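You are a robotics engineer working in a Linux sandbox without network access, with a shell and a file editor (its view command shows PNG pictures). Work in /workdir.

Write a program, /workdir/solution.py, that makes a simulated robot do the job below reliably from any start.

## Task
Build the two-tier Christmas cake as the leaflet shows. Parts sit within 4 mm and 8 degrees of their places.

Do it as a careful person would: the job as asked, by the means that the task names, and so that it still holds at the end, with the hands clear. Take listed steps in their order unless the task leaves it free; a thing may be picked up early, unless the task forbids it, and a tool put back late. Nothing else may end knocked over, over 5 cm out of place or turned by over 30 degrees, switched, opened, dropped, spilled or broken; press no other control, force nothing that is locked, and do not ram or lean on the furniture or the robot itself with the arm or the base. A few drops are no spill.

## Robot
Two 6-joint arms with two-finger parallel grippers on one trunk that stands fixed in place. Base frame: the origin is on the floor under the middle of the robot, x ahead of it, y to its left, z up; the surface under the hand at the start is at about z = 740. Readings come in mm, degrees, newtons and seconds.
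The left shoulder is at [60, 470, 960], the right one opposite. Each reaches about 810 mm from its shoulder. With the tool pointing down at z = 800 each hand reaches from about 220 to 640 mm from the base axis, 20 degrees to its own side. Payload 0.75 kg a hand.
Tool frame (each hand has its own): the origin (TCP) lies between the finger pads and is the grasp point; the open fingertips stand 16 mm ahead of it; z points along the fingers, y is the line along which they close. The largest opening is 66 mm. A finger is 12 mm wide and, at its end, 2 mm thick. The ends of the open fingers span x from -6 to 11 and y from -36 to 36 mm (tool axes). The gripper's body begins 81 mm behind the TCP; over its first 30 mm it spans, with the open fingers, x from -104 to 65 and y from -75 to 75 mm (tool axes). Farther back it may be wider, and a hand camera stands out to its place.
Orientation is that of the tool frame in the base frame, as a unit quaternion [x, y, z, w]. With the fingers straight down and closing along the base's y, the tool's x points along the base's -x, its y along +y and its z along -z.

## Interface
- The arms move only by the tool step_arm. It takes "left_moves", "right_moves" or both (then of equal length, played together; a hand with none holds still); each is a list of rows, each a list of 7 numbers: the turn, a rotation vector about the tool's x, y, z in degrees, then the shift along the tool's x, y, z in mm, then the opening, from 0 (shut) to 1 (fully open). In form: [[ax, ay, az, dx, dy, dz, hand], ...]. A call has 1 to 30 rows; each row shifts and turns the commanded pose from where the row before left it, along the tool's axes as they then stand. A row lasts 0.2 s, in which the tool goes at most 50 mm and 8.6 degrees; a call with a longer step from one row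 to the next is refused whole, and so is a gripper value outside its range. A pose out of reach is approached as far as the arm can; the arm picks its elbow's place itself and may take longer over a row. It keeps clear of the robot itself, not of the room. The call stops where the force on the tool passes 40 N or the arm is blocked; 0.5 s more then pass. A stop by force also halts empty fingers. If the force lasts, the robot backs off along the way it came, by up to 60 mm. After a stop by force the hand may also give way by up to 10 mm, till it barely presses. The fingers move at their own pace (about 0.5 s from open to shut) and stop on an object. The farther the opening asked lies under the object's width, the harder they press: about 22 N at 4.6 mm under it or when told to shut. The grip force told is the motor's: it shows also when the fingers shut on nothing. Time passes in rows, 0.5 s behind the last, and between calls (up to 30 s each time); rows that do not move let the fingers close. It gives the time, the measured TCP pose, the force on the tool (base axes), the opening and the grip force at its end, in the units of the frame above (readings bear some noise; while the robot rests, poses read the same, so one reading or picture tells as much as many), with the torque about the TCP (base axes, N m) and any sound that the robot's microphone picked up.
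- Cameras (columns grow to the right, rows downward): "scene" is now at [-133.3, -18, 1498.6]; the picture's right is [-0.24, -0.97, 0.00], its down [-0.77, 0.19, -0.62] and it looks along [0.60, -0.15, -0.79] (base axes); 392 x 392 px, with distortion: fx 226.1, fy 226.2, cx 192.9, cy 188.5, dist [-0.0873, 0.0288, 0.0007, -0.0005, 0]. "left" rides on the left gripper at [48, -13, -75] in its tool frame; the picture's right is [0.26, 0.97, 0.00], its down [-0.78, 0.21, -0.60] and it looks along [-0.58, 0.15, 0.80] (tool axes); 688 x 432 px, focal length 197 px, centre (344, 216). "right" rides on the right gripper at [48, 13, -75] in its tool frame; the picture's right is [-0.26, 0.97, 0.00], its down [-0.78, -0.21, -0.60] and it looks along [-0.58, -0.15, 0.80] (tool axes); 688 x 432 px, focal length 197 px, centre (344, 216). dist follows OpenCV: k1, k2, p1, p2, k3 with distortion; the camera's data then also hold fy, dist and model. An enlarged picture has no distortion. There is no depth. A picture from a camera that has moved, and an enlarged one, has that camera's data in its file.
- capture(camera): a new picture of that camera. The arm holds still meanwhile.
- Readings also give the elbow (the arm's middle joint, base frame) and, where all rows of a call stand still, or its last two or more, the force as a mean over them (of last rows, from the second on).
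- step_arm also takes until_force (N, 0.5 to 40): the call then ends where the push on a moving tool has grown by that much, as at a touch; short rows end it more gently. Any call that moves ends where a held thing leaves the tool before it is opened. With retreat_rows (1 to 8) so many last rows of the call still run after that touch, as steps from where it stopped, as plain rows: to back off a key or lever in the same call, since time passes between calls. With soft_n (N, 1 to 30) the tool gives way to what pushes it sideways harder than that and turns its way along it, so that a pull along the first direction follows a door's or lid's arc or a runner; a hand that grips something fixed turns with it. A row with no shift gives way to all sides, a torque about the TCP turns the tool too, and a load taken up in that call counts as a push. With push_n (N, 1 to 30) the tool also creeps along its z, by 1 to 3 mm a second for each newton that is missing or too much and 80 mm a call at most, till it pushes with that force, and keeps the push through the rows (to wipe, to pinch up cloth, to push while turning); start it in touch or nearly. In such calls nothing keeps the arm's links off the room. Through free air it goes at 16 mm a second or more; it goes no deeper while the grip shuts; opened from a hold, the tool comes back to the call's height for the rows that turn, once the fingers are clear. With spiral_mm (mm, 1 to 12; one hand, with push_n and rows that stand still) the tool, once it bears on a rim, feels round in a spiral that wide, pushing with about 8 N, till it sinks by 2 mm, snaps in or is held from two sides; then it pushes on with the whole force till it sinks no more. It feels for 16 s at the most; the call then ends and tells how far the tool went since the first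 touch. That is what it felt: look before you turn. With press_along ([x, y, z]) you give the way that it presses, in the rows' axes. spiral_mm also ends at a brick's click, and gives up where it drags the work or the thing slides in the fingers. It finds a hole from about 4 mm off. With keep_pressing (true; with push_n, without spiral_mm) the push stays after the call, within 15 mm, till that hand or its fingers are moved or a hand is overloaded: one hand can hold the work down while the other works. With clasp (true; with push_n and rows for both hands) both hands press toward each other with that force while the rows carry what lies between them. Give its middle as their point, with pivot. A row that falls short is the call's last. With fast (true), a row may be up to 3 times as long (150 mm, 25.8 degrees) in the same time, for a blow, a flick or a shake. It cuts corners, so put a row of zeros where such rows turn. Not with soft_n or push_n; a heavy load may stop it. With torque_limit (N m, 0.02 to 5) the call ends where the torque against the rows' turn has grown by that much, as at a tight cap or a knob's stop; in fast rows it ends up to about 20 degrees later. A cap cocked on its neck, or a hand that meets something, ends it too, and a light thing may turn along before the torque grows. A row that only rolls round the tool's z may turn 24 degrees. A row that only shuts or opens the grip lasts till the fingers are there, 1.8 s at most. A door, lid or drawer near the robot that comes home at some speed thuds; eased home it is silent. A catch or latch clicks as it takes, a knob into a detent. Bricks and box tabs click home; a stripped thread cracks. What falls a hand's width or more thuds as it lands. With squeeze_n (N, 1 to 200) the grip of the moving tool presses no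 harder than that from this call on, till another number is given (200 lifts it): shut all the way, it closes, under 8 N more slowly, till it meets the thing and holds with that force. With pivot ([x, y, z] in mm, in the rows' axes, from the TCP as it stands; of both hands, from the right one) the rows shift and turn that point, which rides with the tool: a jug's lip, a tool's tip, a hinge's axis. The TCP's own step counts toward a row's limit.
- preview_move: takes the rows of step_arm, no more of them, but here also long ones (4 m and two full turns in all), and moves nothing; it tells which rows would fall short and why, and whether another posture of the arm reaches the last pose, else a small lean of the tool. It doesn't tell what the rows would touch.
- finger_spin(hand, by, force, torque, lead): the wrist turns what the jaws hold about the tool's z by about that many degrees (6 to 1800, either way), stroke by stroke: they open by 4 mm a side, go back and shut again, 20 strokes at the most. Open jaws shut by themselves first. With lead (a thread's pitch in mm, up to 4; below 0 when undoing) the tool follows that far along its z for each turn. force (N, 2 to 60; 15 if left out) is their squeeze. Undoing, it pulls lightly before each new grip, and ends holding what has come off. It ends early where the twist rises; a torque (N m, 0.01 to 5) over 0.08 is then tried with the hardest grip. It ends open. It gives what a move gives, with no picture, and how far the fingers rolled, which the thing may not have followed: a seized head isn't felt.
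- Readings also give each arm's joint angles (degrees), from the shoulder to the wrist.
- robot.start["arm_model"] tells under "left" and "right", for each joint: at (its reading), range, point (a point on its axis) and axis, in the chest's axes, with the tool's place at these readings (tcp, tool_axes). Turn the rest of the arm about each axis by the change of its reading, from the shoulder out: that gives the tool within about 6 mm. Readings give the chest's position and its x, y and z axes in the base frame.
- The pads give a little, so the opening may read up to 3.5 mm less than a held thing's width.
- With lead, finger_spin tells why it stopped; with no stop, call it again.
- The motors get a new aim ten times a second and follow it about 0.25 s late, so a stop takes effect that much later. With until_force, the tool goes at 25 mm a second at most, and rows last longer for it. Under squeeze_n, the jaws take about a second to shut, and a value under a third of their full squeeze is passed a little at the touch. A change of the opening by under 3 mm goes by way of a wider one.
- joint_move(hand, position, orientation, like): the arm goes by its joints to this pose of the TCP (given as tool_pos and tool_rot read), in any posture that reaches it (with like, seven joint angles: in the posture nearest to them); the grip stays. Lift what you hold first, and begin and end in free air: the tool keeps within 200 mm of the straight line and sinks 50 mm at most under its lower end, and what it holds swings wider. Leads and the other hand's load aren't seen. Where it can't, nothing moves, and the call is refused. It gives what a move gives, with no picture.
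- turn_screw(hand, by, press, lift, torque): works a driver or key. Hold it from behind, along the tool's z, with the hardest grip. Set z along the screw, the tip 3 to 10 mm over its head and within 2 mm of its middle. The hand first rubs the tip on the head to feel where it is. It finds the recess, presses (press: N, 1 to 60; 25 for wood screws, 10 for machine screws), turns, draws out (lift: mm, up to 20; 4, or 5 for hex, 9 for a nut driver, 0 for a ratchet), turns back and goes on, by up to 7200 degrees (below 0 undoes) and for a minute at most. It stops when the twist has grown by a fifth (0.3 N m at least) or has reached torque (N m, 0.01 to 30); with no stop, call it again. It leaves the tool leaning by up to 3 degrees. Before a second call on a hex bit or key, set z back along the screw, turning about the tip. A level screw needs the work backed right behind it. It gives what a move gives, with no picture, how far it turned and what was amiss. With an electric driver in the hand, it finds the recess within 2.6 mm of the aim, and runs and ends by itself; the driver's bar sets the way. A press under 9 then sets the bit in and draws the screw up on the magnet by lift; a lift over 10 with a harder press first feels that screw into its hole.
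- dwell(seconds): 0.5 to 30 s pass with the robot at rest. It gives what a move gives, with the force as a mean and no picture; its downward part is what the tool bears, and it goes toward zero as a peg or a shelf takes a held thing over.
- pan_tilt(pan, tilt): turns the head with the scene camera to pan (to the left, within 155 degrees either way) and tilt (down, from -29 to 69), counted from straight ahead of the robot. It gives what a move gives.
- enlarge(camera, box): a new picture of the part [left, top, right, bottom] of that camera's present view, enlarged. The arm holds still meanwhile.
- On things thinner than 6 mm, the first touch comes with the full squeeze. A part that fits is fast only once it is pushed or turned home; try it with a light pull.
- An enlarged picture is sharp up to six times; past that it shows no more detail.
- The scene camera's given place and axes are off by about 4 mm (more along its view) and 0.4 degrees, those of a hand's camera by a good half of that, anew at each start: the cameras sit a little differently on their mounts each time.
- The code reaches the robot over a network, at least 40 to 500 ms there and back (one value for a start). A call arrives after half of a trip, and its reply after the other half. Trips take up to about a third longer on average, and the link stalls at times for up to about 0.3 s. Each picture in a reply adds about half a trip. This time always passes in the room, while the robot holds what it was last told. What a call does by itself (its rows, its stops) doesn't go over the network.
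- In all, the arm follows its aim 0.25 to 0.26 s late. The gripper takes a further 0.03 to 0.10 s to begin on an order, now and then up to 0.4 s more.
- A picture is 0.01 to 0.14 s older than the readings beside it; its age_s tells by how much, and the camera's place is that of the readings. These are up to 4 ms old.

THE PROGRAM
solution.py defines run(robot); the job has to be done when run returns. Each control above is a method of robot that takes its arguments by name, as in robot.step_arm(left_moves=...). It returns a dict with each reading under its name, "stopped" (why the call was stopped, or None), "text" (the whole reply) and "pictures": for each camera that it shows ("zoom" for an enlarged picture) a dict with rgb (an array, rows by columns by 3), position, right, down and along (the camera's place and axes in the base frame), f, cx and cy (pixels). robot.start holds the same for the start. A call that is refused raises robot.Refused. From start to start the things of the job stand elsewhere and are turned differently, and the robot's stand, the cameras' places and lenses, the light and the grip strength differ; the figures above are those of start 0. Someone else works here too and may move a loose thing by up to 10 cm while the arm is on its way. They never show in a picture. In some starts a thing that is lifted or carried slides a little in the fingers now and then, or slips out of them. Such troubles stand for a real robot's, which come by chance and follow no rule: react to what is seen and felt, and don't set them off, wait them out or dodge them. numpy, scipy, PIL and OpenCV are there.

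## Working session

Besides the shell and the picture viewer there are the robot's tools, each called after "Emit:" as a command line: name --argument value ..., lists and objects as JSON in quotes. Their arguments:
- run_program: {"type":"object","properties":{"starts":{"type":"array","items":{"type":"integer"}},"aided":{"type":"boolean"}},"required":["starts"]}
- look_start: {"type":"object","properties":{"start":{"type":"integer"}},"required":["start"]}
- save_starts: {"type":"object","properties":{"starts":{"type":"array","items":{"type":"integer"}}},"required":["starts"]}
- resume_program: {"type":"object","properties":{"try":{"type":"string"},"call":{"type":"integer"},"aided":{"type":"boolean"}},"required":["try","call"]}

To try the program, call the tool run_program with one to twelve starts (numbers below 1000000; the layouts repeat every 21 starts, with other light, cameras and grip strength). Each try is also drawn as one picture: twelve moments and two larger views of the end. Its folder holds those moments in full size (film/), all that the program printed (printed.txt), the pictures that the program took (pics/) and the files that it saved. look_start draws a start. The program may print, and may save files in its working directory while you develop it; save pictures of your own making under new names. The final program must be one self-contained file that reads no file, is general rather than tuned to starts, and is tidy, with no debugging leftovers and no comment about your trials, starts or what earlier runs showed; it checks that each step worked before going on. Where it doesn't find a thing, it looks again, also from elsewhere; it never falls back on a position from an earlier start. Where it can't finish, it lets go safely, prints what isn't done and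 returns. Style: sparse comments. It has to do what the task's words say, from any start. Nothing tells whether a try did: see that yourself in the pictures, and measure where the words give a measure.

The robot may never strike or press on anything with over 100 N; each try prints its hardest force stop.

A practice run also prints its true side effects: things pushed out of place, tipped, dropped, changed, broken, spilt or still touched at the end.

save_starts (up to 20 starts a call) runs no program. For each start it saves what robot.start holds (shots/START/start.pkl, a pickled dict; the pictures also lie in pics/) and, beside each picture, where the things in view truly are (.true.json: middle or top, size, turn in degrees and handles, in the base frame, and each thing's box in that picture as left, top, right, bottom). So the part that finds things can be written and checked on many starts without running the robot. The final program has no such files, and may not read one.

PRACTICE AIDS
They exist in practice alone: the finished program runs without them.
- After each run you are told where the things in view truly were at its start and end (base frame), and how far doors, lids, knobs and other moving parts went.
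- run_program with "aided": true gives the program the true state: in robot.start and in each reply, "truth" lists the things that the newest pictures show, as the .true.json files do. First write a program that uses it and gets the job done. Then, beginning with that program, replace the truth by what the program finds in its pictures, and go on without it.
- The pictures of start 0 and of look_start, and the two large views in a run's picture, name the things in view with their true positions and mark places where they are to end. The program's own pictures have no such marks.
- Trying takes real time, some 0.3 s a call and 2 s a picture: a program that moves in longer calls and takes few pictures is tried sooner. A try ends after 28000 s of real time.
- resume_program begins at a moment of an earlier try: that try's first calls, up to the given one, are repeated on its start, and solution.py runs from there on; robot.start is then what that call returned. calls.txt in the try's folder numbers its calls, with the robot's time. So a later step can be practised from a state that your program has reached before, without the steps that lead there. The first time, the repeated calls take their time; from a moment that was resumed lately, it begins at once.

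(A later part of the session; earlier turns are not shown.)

View /workdir/pics/a.png

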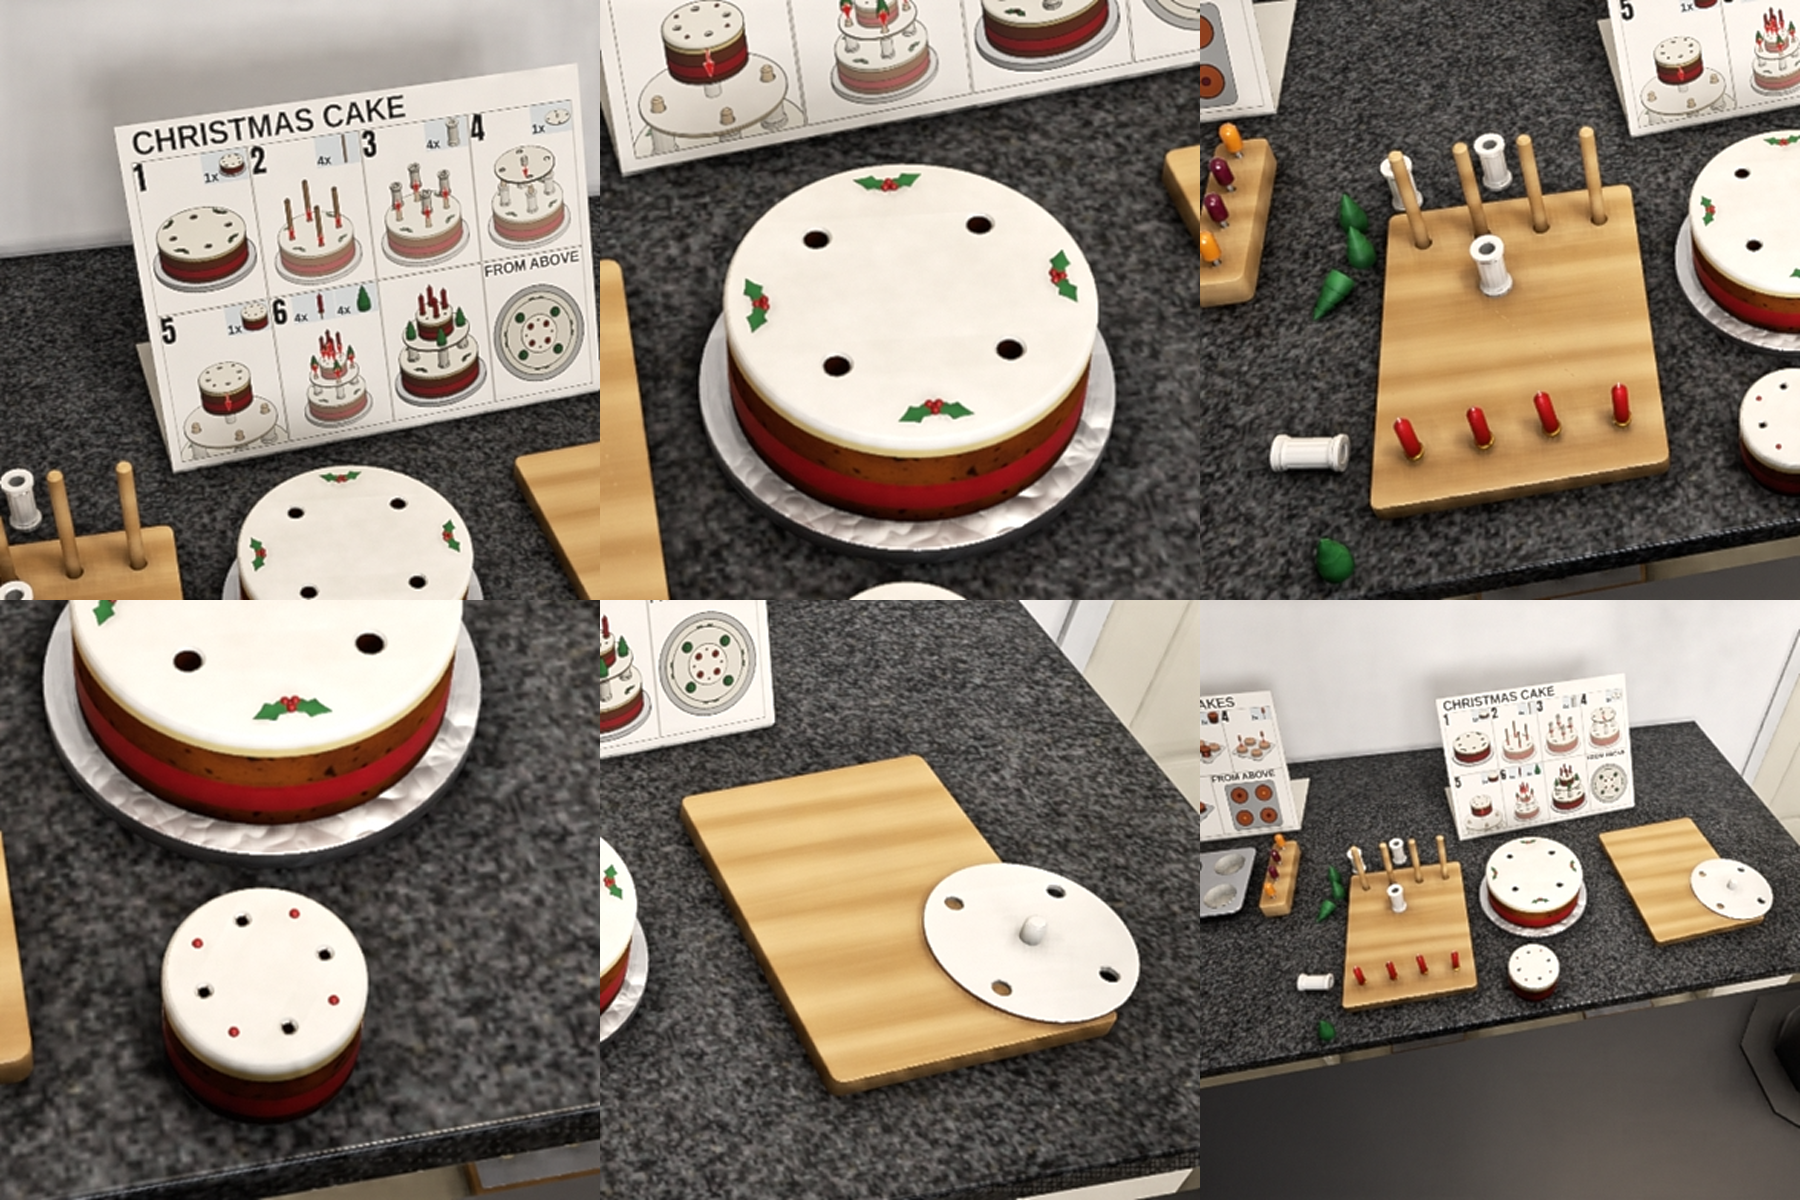

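```bash
cd /workdir; cat > solution.py <<'E'
import numpy as np, cv2, pickle, time
from scipy.spatial.transform import Rotation as Rot

def run(robot):
    st = robot.start
    def goto(r, hand, pos, R=None):
        p=np.array(r[hand+'_tool_pos']); R0=Rot.from_quat(r[hand+'_tool_rot'])
        R1=R0 if R is None else R
        n=int(max(np.linalg.norm(np.array(pos)-p)/40, np.degrees((R0.inv()*R1).magnitude())/8,1))+1
        rv=(R0.inv()*R1).as_rotvec()/n
        rows=[];Rc=R0
        for i in range(n):
            rows.append(list(np.degrees(rv))+list(Rc.inv().apply((np.array(pos)-p)/n))+[1.0]); Rc=Rc*Rot.from_rotvec(rv)
        return robot.step_arm(**{hand+'_moves':rows})
    def zoom(cam,sc,P,h):
        d=np.array(P)-sc['position']; u,v= sc['cx']+sc['f']*d@sc['right']/(d@sc['along']), sc['cy']+sc['f']*d@sc['down']/(d@sc['along'])
        z=robot.enlarge(camera=cam,box=[int(u-h),int(v-h),int(u+h),int(v+h)])
        print(z['text'],{k:(v if k!='rgb' else v.shape) for k,v in z['pictures']['zoom'].items()})
    r=goto(st,'left',[300,600,1050])
    down=Rot.from_quat([0,1,0,0])
    r=goto(r,'right',[520,-200,1020],down*Rot.from_euler('y',-10,degrees=True))
    c=robot.capture(camera='right')['pictures']['right']
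    for box in [[244,130,444,330],[240,130,350,230],[330,130,440,230],[240,220,350,330],[330,220,440,330]]:
        z=robot.enlarge(camera='right',box=box)
    r=goto(r,'right',[450,-160,950],down)
    c=robot.capture(camera='right')['pictures']['right']
    zoom('right',c,[486,-165,816],100)
    r=goto(r,'right',[310,-160,880],down)
    c=robot.capture(camera='right')['pictures']['right']
    zoom('right',c,[320,-150,790],80)
    r=goto(r,'right',[340,-480,880],down)
    c=robot.capture(camera='right')['pictures']['right']
    zoom('right',c,[380,-500,760],100)
    r=goto(r,'left',[300,120,900],down)
    c=robot.capture(camera='left')['pictures']['left']
    zoom('left',c,[338,106,790],40)
    zoom('left',c,[359,238,752],36)
    zoom('left',c,[511,239,752],36)
    zoom('left',c,[550,106,800],60)
E
```

```text
(no output)
```

Emit:
run_program --starts '[0]' --aided true

```text
start 0: the program ran to its end; ended at 26 s after 23 calls; force stops 0; side effects: none; picture: runs/005_start0/film.png
truly, at the start (base frame, mm): large iced cake middle [486.0, -165.0, 778.0], turned -93.0 degrees; cake dowel middle [550.0, 158.0, 807.0], turned -90.0 degrees; cake pillar middle [633.0, 94.0, 765.0], turned -99.0 degrees; sugar fir middle [269.0, 214.0, 762.0], turned 161.0 degrees; cake candle middle [338.0, 158.0, 776.0], turned -90.0 degrees; cake dowel middle [550.0, 106.0, 807.0], turned -90.0 degrees; cake pillar middle [359.0, 238.0, 752.0], turned -10.0 degrees; sugar fir middle [511.0, 239.0, 748.0], turned 45.0 degrees; cake candle middle [338.0, 106.0, 776.0], turned -90.0 degrees; cake dowel middle [550.0, 54.0, 807.0], turned -90.0 degrees; cake pillar middle [620.0, 178.0, 765.0], turned 33.0 degrees; sugar fir middle [598.0, 224.0, 762.0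], turned -168.0 degrees; cake candle middle [340.0, 56.0, 776.0], turned -90.0 degrees; cake dowel middle [550.0, 2.0, 807.0], turned -90.0 degrees; cake pillar middle [491.0, 95.0, 783.0], turned -172.0 degrees; sugar fir middle [557.0, 215.0, 762.0], turned -169.0 degrees
truly, at the end (base frame, mm): large iced cake middle [486.0, -165.0, 778.0], turned -93.0 degrees; cake dowel middle [550.0, 158.0, 807.0], turned -90.0 degrees; cake pillar middle [633.0, 94.0, 765.0], turned -99.0 degrees; sugar fir middle [269.0, 214.0, 762.0], turned 161.0 degrees; cake candle middle [338.0, 158.0, 776.0], turned -90.0 degrees; cake dowel middle [550.0, 106.0, 807.0], turned -90.0 degrees; cake pillar middle [359.0, 238.0, 752.0], turned -10.0 degrees; sugar fir middle [511.0, 239.0, 748.0], turned 45.0 degrees; cake candle middle [338.0, 106.0, 776.0], turned -90.0 degrees; cake dowel middle [550.0, 54.0, 807.0], turned -90.0 degrees; cake pillar middle [620.0, 178.0, 765.0], turned 33.0 degrees; sugar fir middle [598.0, 224.0, 762.0], turned -168.0 degrees; cake candle middle [340.0, 56.0, 776.0], turned -90.0 degrees; cake dowel middle [550.0, 2.0, 807.0], turned -90.0 degrees; cake pillar middle [491.0, 95.0, 783.0], turned -172.0 degrees; sugar fir middle [557.0, 215.0, 762.0], turned -169.0 degrees
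2.16 times; it has an f, cx and cy of its own {'position': array([ 405.3, -147.2, 1024.7]), 'right': array([ 2.575e-01,  9.663e-01, -6.000e-04]), 'down': array([ 0.7714, -0.2052,  0.6023]), 'along': array([ 0.5819, -0.1556, -0.7982]), 'f': 426.4, 'cx': 337.5, 'cy': 334.8, 'age_s': 0.048, 'rgb': (432, 688, 3)}
2.70 times; it has an f, cx and cy of its own {'position': array([ 261.2, -147.7,  943.8]), 'right': array([ 0.2514,  0.9674, -0.0315]), 'down': array([ 0.7865, -0.1853,  0.5891]), 'along': array([ 0.5641, -0.1728, -0.8075]), 'f': 533.0, 'cx': 287.3, 'cy': 367.2, 'age_s': 0.027, 'rgb': (432, 688, 3)}
2.16 times; it has an f, cx and cy of its own {'position': array([ 287.9, -466. ,  954. ]), 'right': array([0.2596, 0.9653, 0.0285]), 'down': array([ 0.7744, -0.2258,  0.591 ]), 'along': array([ 0.5769, -0.1313, -0.8062]), 'f': 426.4, 'cx': 374.2, 'cy': 287.3, 'age_s': 0.049, 'rgb': (432, 688, 3)}
5.40 times; it has an f, cx and cy of its own {'position': array([251.4, 114. , 972.7]), 'right': array([-0.2565,  0.9665,  0.0103]), 'down': array([0.7765, 0.1998, 0.5976]), 'along': array([ 0.5755,  0.1612, -0.8017]), 'f': 1066.0, 'cx': 522.2, 'cy': 459.0, 'age_s': 0.031, 'rgb': (432, 688, 3)}
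6.00 times; it has an f, cx and cy of its own {'position': array([251.5, 113.9, 972.7]), 'right': array([-0.2564,  0.9665,  0.0101]), 'down': array([0.7764, 0.1998, 0.5977]), 'along': array([ 0.5757,  0.161 , -0.8016]), 'f': 1184.5, 'cx': -64.0, 'cy': 324.0, 'age_s': 0.044, 'rgb': (432, 688, 3)}
6.00 times; it has an f, cx and cy of its own {'position': array([251.5, 113.8, 972.8]), 'right': array([-0.2563,  0.9666,  0.0099]), 'down': array([0.7763, 0.1998, 0.5978]), 'along': array([ 0.5758,  0.1609, -0.8015]), 'f': 1184.5, 'cx': 170.0, 'cy': -102.0, 'age_s': 0.025, 'rgb': (432, 688, 3)}
3.60 times; it has an f, cx and cy of its own {'position': array([251.5, 113.7, 972.9]), 'right': array([-0.2562,  0.9666,  0.0098]), 'down': array([0.7763, 0.1998, 0.5979]), 'along': array([ 0.576 ,  0.1607, -0.8015]), 'f': 710.7, 'cx': 545.6, 'cy': -75.6, 'age_s': 0.032, 'rgb': (432, 688, 3)}
```

```bash
cd /workdir; cat > dev/m.py <<'E'
import cv2,sys,numpy as np
# montage: m.py out cols rot files...
out,cols,rot=sys.argv[1],int(sys.argv[2]),int(sys.argv[3])
ims=[]
for f in sys.argv[4:]:
    im=cv2.imread(f)
    if rot: im=im[::-1,::-1].copy()
    cv2.putText(im,f.split('/')[-1][:-4],(3,14),0,0.5,(0,255,255),1)
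    ims.append(im)
H=max(i.shape[0] for i in ims);W=max(i.shape[1] for i in ims)
ims=[cv2.copyMakeBorder(i,0,H-i.shape[0],0,W-i.shape[1],0) for i in ims]
while len(ims)%cols: ims.append(ims[0]*0)
im=np.vstack([np.hstack(ims[i:i+cols]) for i in range(0,len(ims),cols)])
s=min(1,1500/im.shape[1],1500/im.shape[0])
if s<1: im=cv2.resize(im,None,fx=s,fy=s,interpolation=cv2.INTER_AREA)
cv2.imwrite(out,im)
E
cd runs/005_start0/pics; ls; python3 /workdir/dev/m.py /workdir/pics/a.png 2 1 006_zoom.png 007_zoom.png 008_zoom.png 009_zoom.png;  python3 /workdir/dev/m.py /workdir/pics/b.png 2 1 01[2-9]*.png 02[1-4]*.png
```

```text
000_left.json
000_left.png
000_right.json
000_right.png
000_scene.json
000_scene.png
004_right.json
004_right.png
005_zoom.json
005_zoom.png
006_zoom.json
006_zoom.png
007_zoom.json
007_zoom.png
008_zoom.json
008_zoom.png
009_zoom.json
009_zoom.png
012_right.json
012_right.png
013_zoom.json
013_zoom.png
015_right.json
015_right.png
016_zoom.json
016_zoom.png
019_right.json
019_right.png
020_zoom.json
020_zoom.png
023_left.json
023_left.png
024_zoom.json
024_zoom.png
025_zoom.json
025_zoom.png
026_zoom.json
026_zoom.png
027_zoom.json
027_zoom.png
```

View /workdir/pics/a.png

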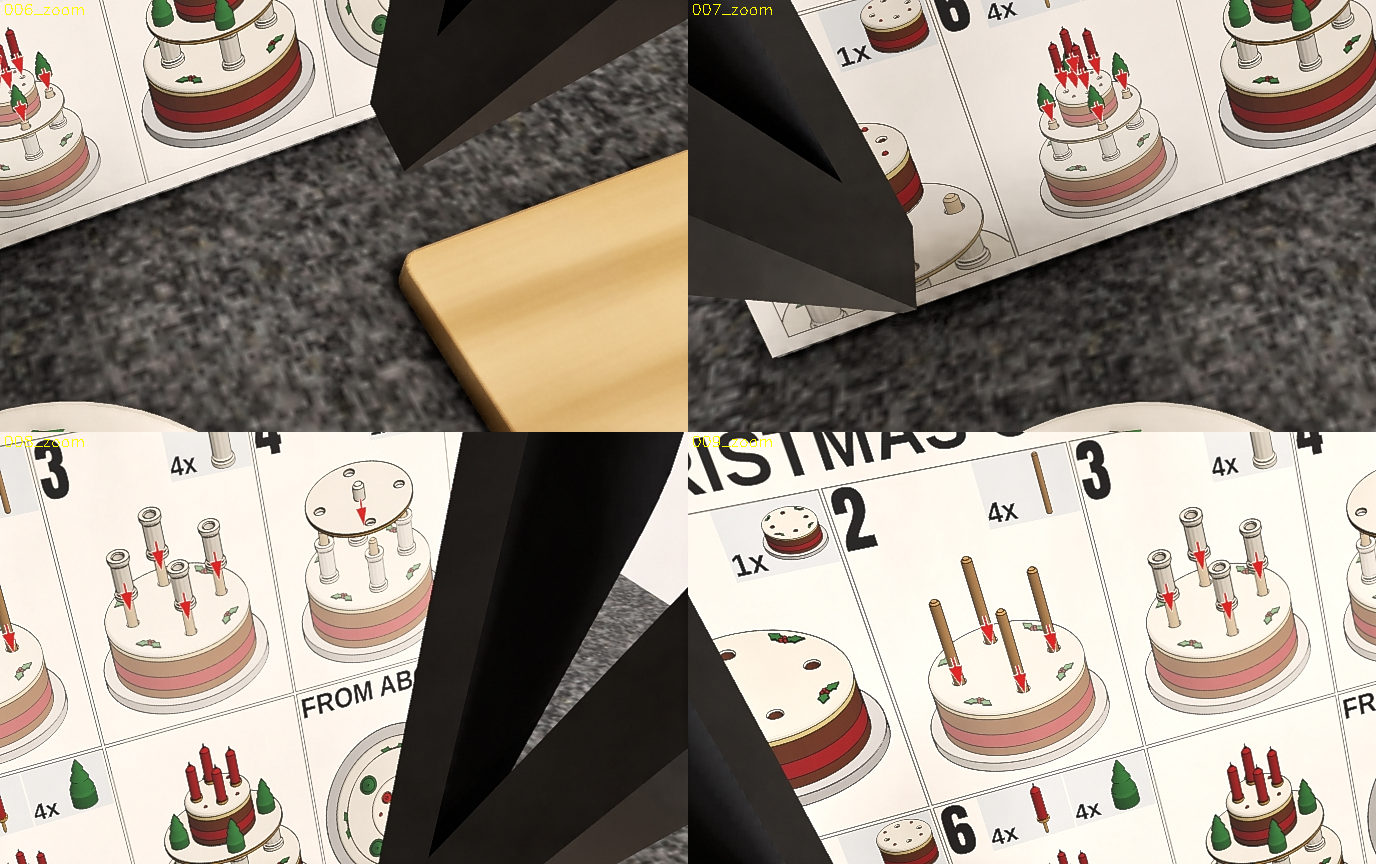

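View /workdir/pics/b.png

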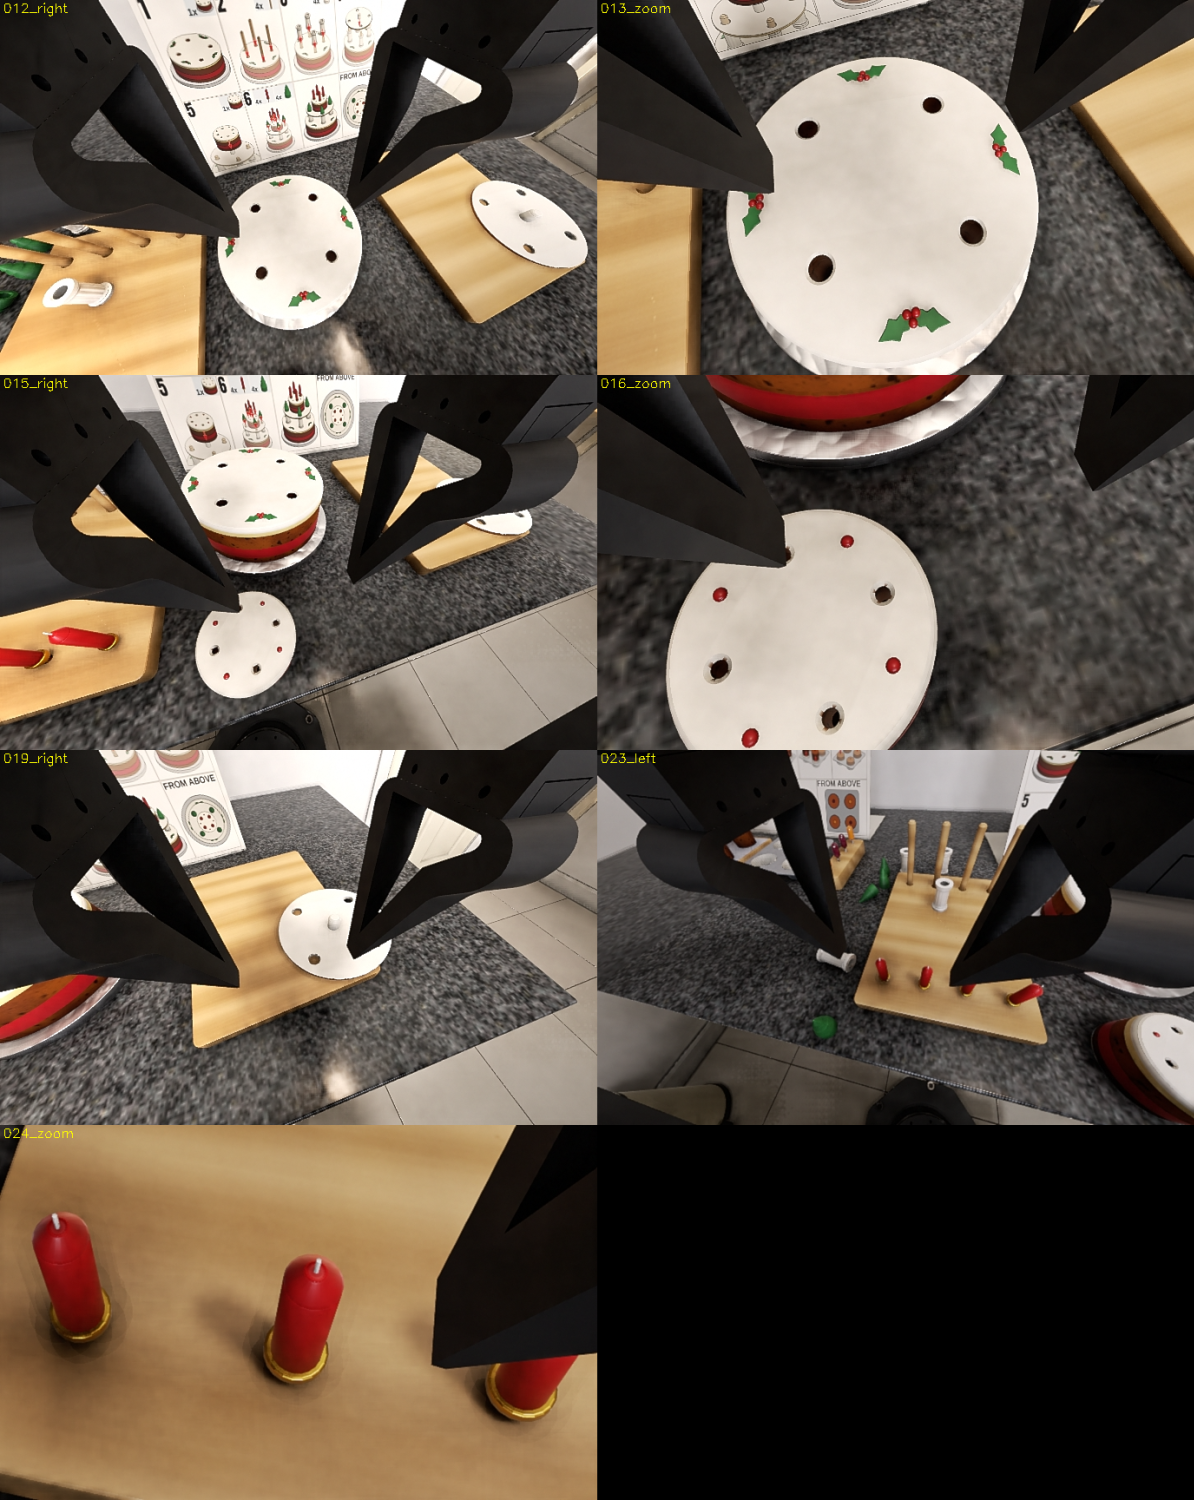

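```bash
cd /workdir/runs/005_start0/pics; python3 /workdir/dev/m.py /workdir/pics/b.png 2 1 020_zoom.png 025_zoom.png 026_zoom.png 027_zoom.png; cat ../printed.txt | head -5 | cut -c1-100; ls ../film
```

```text
2.16 times; it has an f, cx and cy of its own {'position': array([ 405.3, -147.2, 1024.7]), 'right':
2.70 times; it has an f, cx and cy of its own {'position': array([ 261.2, -147.7,  943.8]), 'right':
2.16 times; it has an f, cx and cy of its own {'position': array([ 287.9, -466. ,  954. ]), 'right':
5.40 times; it has an f, cx and cy of its own {'position': array([251.4, 114. , 972.7]), 'right': ar
6.00 times; it has an f, cx and cy of its own {'position': array([251.5, 113.9, 972.7]), 'right': ar
00_0s.png
01_0s.png
02_5s.png
03_5s.png
04_11s.png
05_11s.png
06_18s.png
07_18s.png
08_23s.png
09_23s.png
10_26s.png
11_26s.png
```

View /workdir/pics/b.png

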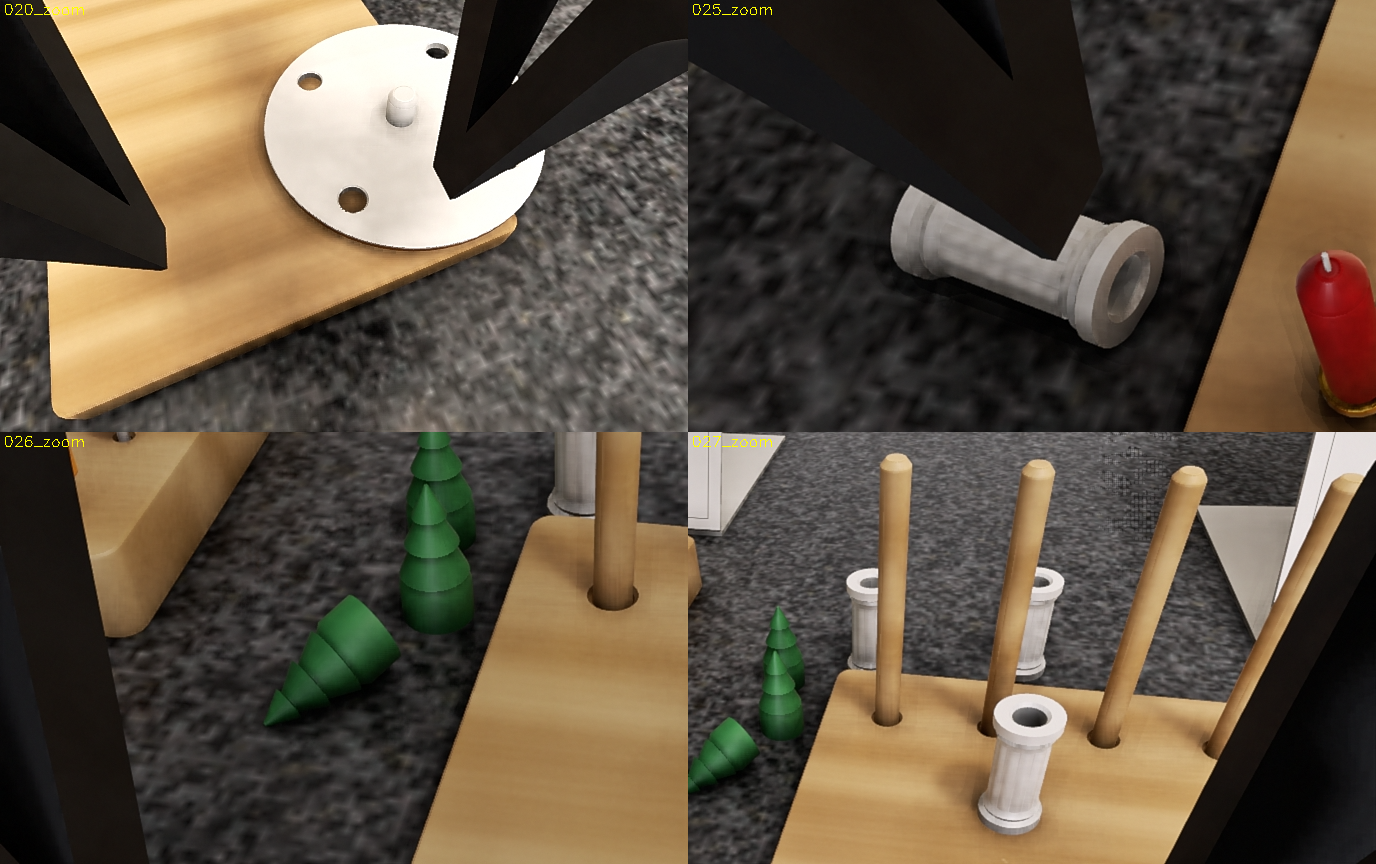

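View /workdir/runs/005_start0/film.png

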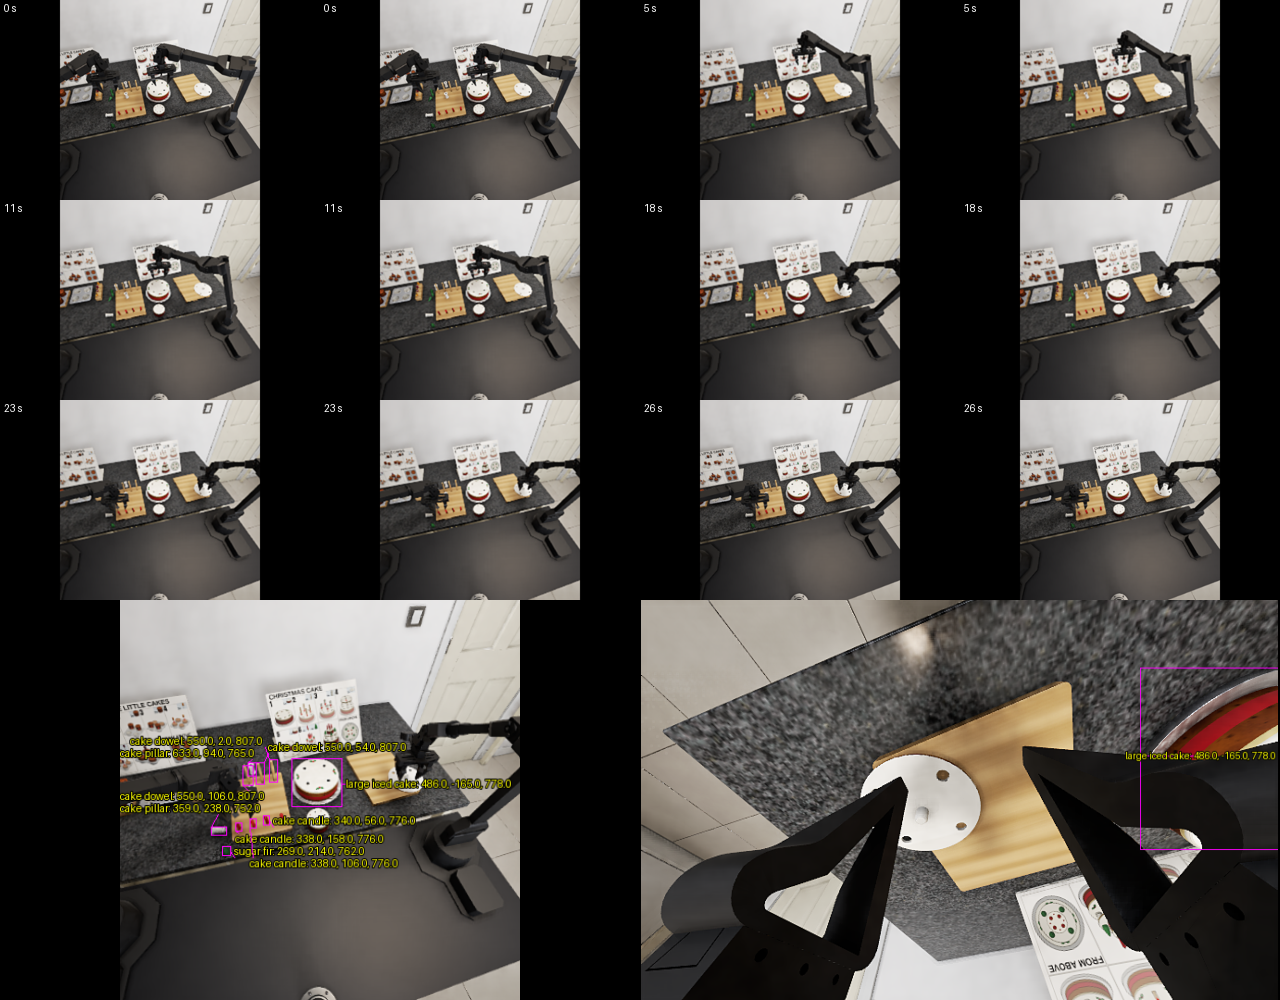

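```bash
cd /workdir; cat > solution.py <<'E'
import numpy as np, cv2, pickle, time
from scipy.spatial.transform import Rotation as Rot
LOG=[]
def frame(az,tilt,roll):
    return Rot.from_euler('z',az,degrees=True)*Rot.from_euler('y',180-tilt,degrees=True)*Rot.from_euler('z',roll,degrees=True)
def run(robot):
    st = robot.start; t0=time.time()
    cmd={h:(np.array(st[h+'_tool_pos']),Rot.from_quat(st[h+'_tool_rot'])) for h in ('left','right')}
    def goto(hand, pos, R=None, tag='',extra=0):
        p,R0=cmd[hand]
        R1=R0 if R is None else R
        n=int(max(np.linalg.norm(np.array(pos)-p)/40, np.degrees((R0.inv()*R1).magnitude())/8,0))+1
        rv=(R0.inv()*R1).as_rotvec()/n
        rows=[];Rc=R0
        for i in range(n):
            rows.append(list(np.degrees(rv))+list(Rc.inv().apply((np.array(pos)-p)/n))+[1.0]); Rc=Rc*Rot.from_rotvec(rv)
        rows+=[[0]*6+[1.0]]*extra
        r=robot.step_arm(**{hand+'_moves':rows})
        cmd[hand]=(np.array(pos,float),R1)
        LOG.append(('move',hand,tag,np.array(pos,float),R1.as_quat(),r))
        print(tag,hand,np.round(pos,1),np.round(np.array(r[hand+'_tool_pos'])-pos,1),np.round((Rot.from_quat(r[hand+'_tool_rot'])*R1.inv()).as_rotvec(degrees=True),1),r[hand+'_joint angles'],r[hand+'_force'],r['stopped'],r['clock'],round(time.time()-t0,1))
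        return r
    goto('left',[250,600,1050]); goto('right',[250,-650,1050])
    r=robot.pan_tilt(pan=-8,tilt=50)
    sc=robot.capture(camera='scene')['pictures']['scene']; LOG.append(('pic','scene',sc,r))
    def zoom(P,h):
        d=np.array(P)-sc['position']; u,v= sc['cx']+sc['f']*d@sc['right']/(d@sc['along']), sc['cy']+sc['f']*d@sc['down']/(d@sc['along'])
        z=robot.enlarge(camera='scene',box=[int(u-h),int(v-h),int(u+h),int(v+h)])
        LOG.append(('pic','scenezoom',z['pictures']['zoom'],r))
    for x in (360,620):
        for y in (330,40,-250,-540): zoom([x,y,740],48)
    print('zooms',time.time()-t0)
    P=np.array([450,-200,950.]);R=frame(35,30,0)
    goto('right',P,R,'go')
    for i in range(3): goto('right',P,R,'still')
    r=robot.dwell(seconds=3); print('dwell',np.array(r['right_tool_pos'])-P)
    for ax in range(3):
        for s in [1]*5+[-1]*8+[1]*3:
            P=P.copy();P[ax]+=s*1.5; goto('right',P,R,'s%d'%ax)
    rng=np.random.default_rng(0)
    for hand,sg in (('right',-1),('left',1)):
        for i in range(22):
            tilt=rng.uniform(0,55); az=rng.uniform(0,70); d=rng.uniform(300,520)+200*np.sin(np.radians(tilt))
            P=np.array([min(60+d*np.cos(np.radians(az)),520),sg*(470-d*np.sin(np.radians(az))),rng.uniform(950,1000)])
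            roll=rng.uniform(-30,30)+(0 if i<8 else 70 if i<14 else 135)
            if i<8: tilt*=0.5
            r=goto(hand,P,frame(-sg*az+rng.uniform(-25,25),tilt,sg*roll),'cal')
            c=robot.capture(camera=hand)['pictures'][hand]; LOG.append(('pic',hand,c,r))
        goto(hand,[250,sg*600,1050],frame(0,0,0))
    pickle.dump((st,LOG),open('log.pkl','wb'))
E
```

```text
(no output)
```

Emit:
run_program --starts '[0]'

```text
start 0: the program ran to its end; ended at 225 s after 155 calls; force stops 0; side effects: none; picture: runs/006_start0/film.png
truly, at the start (base frame, mm): large iced cake middle [486.0, -165.0, 778.0], turned -93.0 degrees; cake dowel middle [550.0, 158.0, 807.0], turned -90.0 degrees; cake pillar middle [633.0, 94.0, 765.0], turned -99.0 degrees; sugar fir middle [269.0, 214.0, 762.0], turned 161.0 degrees; cake candle middle [338.0, 158.0, 776.0], turned -90.0 degrees; cake dowel middle [550.0, 106.0, 807.0], turned -90.0 degrees; cake pillar middle [359.0, 238.0, 752.0], turned -10.0 degrees; sugar fir middle [511.0, 239.0, 748.0], turned 45.0 degrees; cake candle middle [338.0, 106.0, 776.0], turned -90.0 degrees; cake dowel middle [550.0, 54.0, 807.0], turned -90.0 degrees; cake pillar middle [620.0, 178.0, 765.0], turned 33.0 degrees; sugar fir middle [598.0, 224.0, 762.0], turned -168.0 degrees; cake candle middle [340.0, 56.0, 776.0], turned -90.0 degrees; cake dowel middle [550.0, 2.0, 807.0], turned -90.0 degrees; cake pillar middle [491.0, 95.0, 783.0], turned -172.0 degrees; sugar fir middle [557.0, 215.0, 762.0], turned -169.0 degrees
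truly, at the end (base frame, mm): large iced cake middle [486.0, -165.0, 778.0], turned -93.0 degrees; cake dowel middle [550.0, 158.0, 807.0], turned -90.0 degrees; sugar fir middle [269.0, 214.0, 762.0], turned 161.0 degrees; cake candle middle [338.0, 158.0, 776.0], turned -90.0 degrees; cake dowel middle [550.0, 106.0, 807.0], turned -90.0 degrees; cake pillar middle [359.0, 238.0, 752.0], turned -10.0 degrees; cake candle middle [338.0, 106.0, 776.0], turned -90.0 degrees; cake dowel middle [550.0, 54.0, 807.0], turned -90.0 degrees; cake candle middle [340.0, 56.0, 776.0], turned -90.0 degrees; cake dowel middle [550.0, 2.0, 807.0], turned -90.0 degrees; cake pillar middle [491.0, 95.0, 783.0], turned -172.0 degrees; sugar fir middle [557.0, 215.0, 762.0], turned -169.0 degrees; cake candle middle [338.0, 1.0, 776.0], turned -90.0 degrees; tier plate middle [418.0, -546.0, 770.0], turned 88.0 degrees; small iced cake middle [303.0, -126.0, 765.0], turned 144.0 degrees; pillar board middle [445.0, 80.0, 749.0], turned -90.0 degrees
 [69.9, 32.8, 0.0, 60.9, -5.4, 73.3, 34.5] [-3.6, 11.3, -3.0] None 171.2 160.1
cal left [486.5 163.  999.7] [ -1.3   1.1 -13.2] [1.  1.4 0. ] [32.9, 19.4, 0.0, 80.6, 8.9, 59.0, -10.9] [-2.6, 1.2, -2.7] None 174.5 163.6
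cal left [386.1 -29.5 997.9] [0.4 3.6 3.5] [-0.2 -0.2  0.5] [58.7, 32.9, 0.0, 56.4, -6.5, 67.1, -9.5] [-7.3, 11.1, -3.5] None 177.3 167.1
cal left [516.5 327.8 983.5] [ 1.1 -1.5 -4.6] [-0.2  0.6 -0.1] [10.3, 3.5, 0.0, 114.4, 45.6, 24.7, -142.2] [7.6, -1.3, -0.2] None 180.9 170.4
cal left [280.3  23.8 978.9] [1.3 4.2 2.7] [-0.1 -0.9 -0.1] [63.9, 13.4, 0.0, 90.4, -1.7, 53.9, -49.7] [-4.2, 7.2, -1.7] None 184.4 173.4
cal left [520.  403.6 978.6] [-3.6 -1.3  0.7] [-0.8 -0.2 -0.4] [12.0, 5.0, 0.0, 104.3, -12.2, 43.6, -14.4] [-8.3, 1.4, -2.0] None 188.5 178.1
cal left [459.5 119.1 959.4] [-2.6  3.7  2.2] [-0.1 -0.5  0.6] [34.9, 12.0, 0.0, 110.8, 73.8, 17.4, -166.4] [-6.0, 4.2, 1.3] None 192.7 181.7
cal left [517.4  55.9 953.6] [-1.4  1.4  2.7] [-0.1 -0.2 -0.2] [44.6, 33.8, 0.0, 65.8, -10.2, 49.8, -51.0] [-8.6, 9.3, -1.6] None 195.7 184.5
cal left [369.3 311.3 986.3] [ 0.8 -0.1 -3.5] [-0.3  0.1 -0. ] [26.4, -6.2, 0.0, 112.6, 1.4, 63.8, -51.8] [6.8, -4.5, 1.2] None 198.9 188.4
cal left [520.  115.7 988.3] [-18.4  20.6   3.9] [-2.7  5.8 12.8] [34.5, 14.0, 0.0, 96.7, 17.5, 24.6, -174.6] [-6.3, 4.2, -1.7] None 203.7 193.2
cal left [520.  426.6 981.7] [-87.8   7.2  -7.8] [-3.4  5.3 12. ] [3.0, 5.3, 0.0, 100.2, 4.8, 75.3, -142.6] [-7.8, 1.4, -2.4] None 207.2 197.9
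cal left [520.  251.4 973. ] [-46.9  18.6  -0.4] [-3.1  6.3 12.8] [32.8, 5.8, 0.0, 105.5, -23.5, 44.4, -83.2] [-5.4, 3.4, 0.2] None 209.7 201.4
cal left [334.6 235.4 990.4] [-33.8 -23.1   7.8] [-1.6  6.1 13.1] [45.7, -0.9, 0.0, 103.1, 2.3, 76.6, -92.1] [0.2, -0.5, -4.7] None 212.3 204.1
cal left [256.3  -1.9 974.1] [ 18.3 -31.7  34. ] [-2.5  5.2 13.2] [65.9, 32.7, 0.0, 52.6, 2.8, 84.2, -136.5] [-5.9, 11.5, -4.8] None 215.7 207.2
cal left [249.7  81.9 991.7] [  0.1 -38.8  22.6] [-0.9  5.6 12.7] [65.4, 0.8, 0.0, 104.9, 2.1, 39.2, -122.0] [3.4, -9.1, 1.6] None 218.2 210.0
cal left [389.5   4.9 971.1] [-32.8   7.1  31.6] [ 0.5 13.2 19. ] [53.7, 11.3, 0.0, 100.4, 26.2, 21.2, -174.8] [-5.8, 6.3, 0.5] None 220.6 213.0
cal left [403.  -24.2 966.1] [-22.2  12.2  26.1] [ 0.  12.6 18.9] [54.2, 23.4, 0.0, 77.0, 8.8, 46.4, -149.0] [-5.3, 7.9, -1.4] None 223.0 215.4
 left [ 250  600 1050] [  88.1 -549.4  -50.8] [-21.7  35.3 137.9] [51.2, 11.1, 0.0, 93.2, 18.0, 48.1, -175.1] [6.0, -7.1, 0.0] None 225.2 218.3
```

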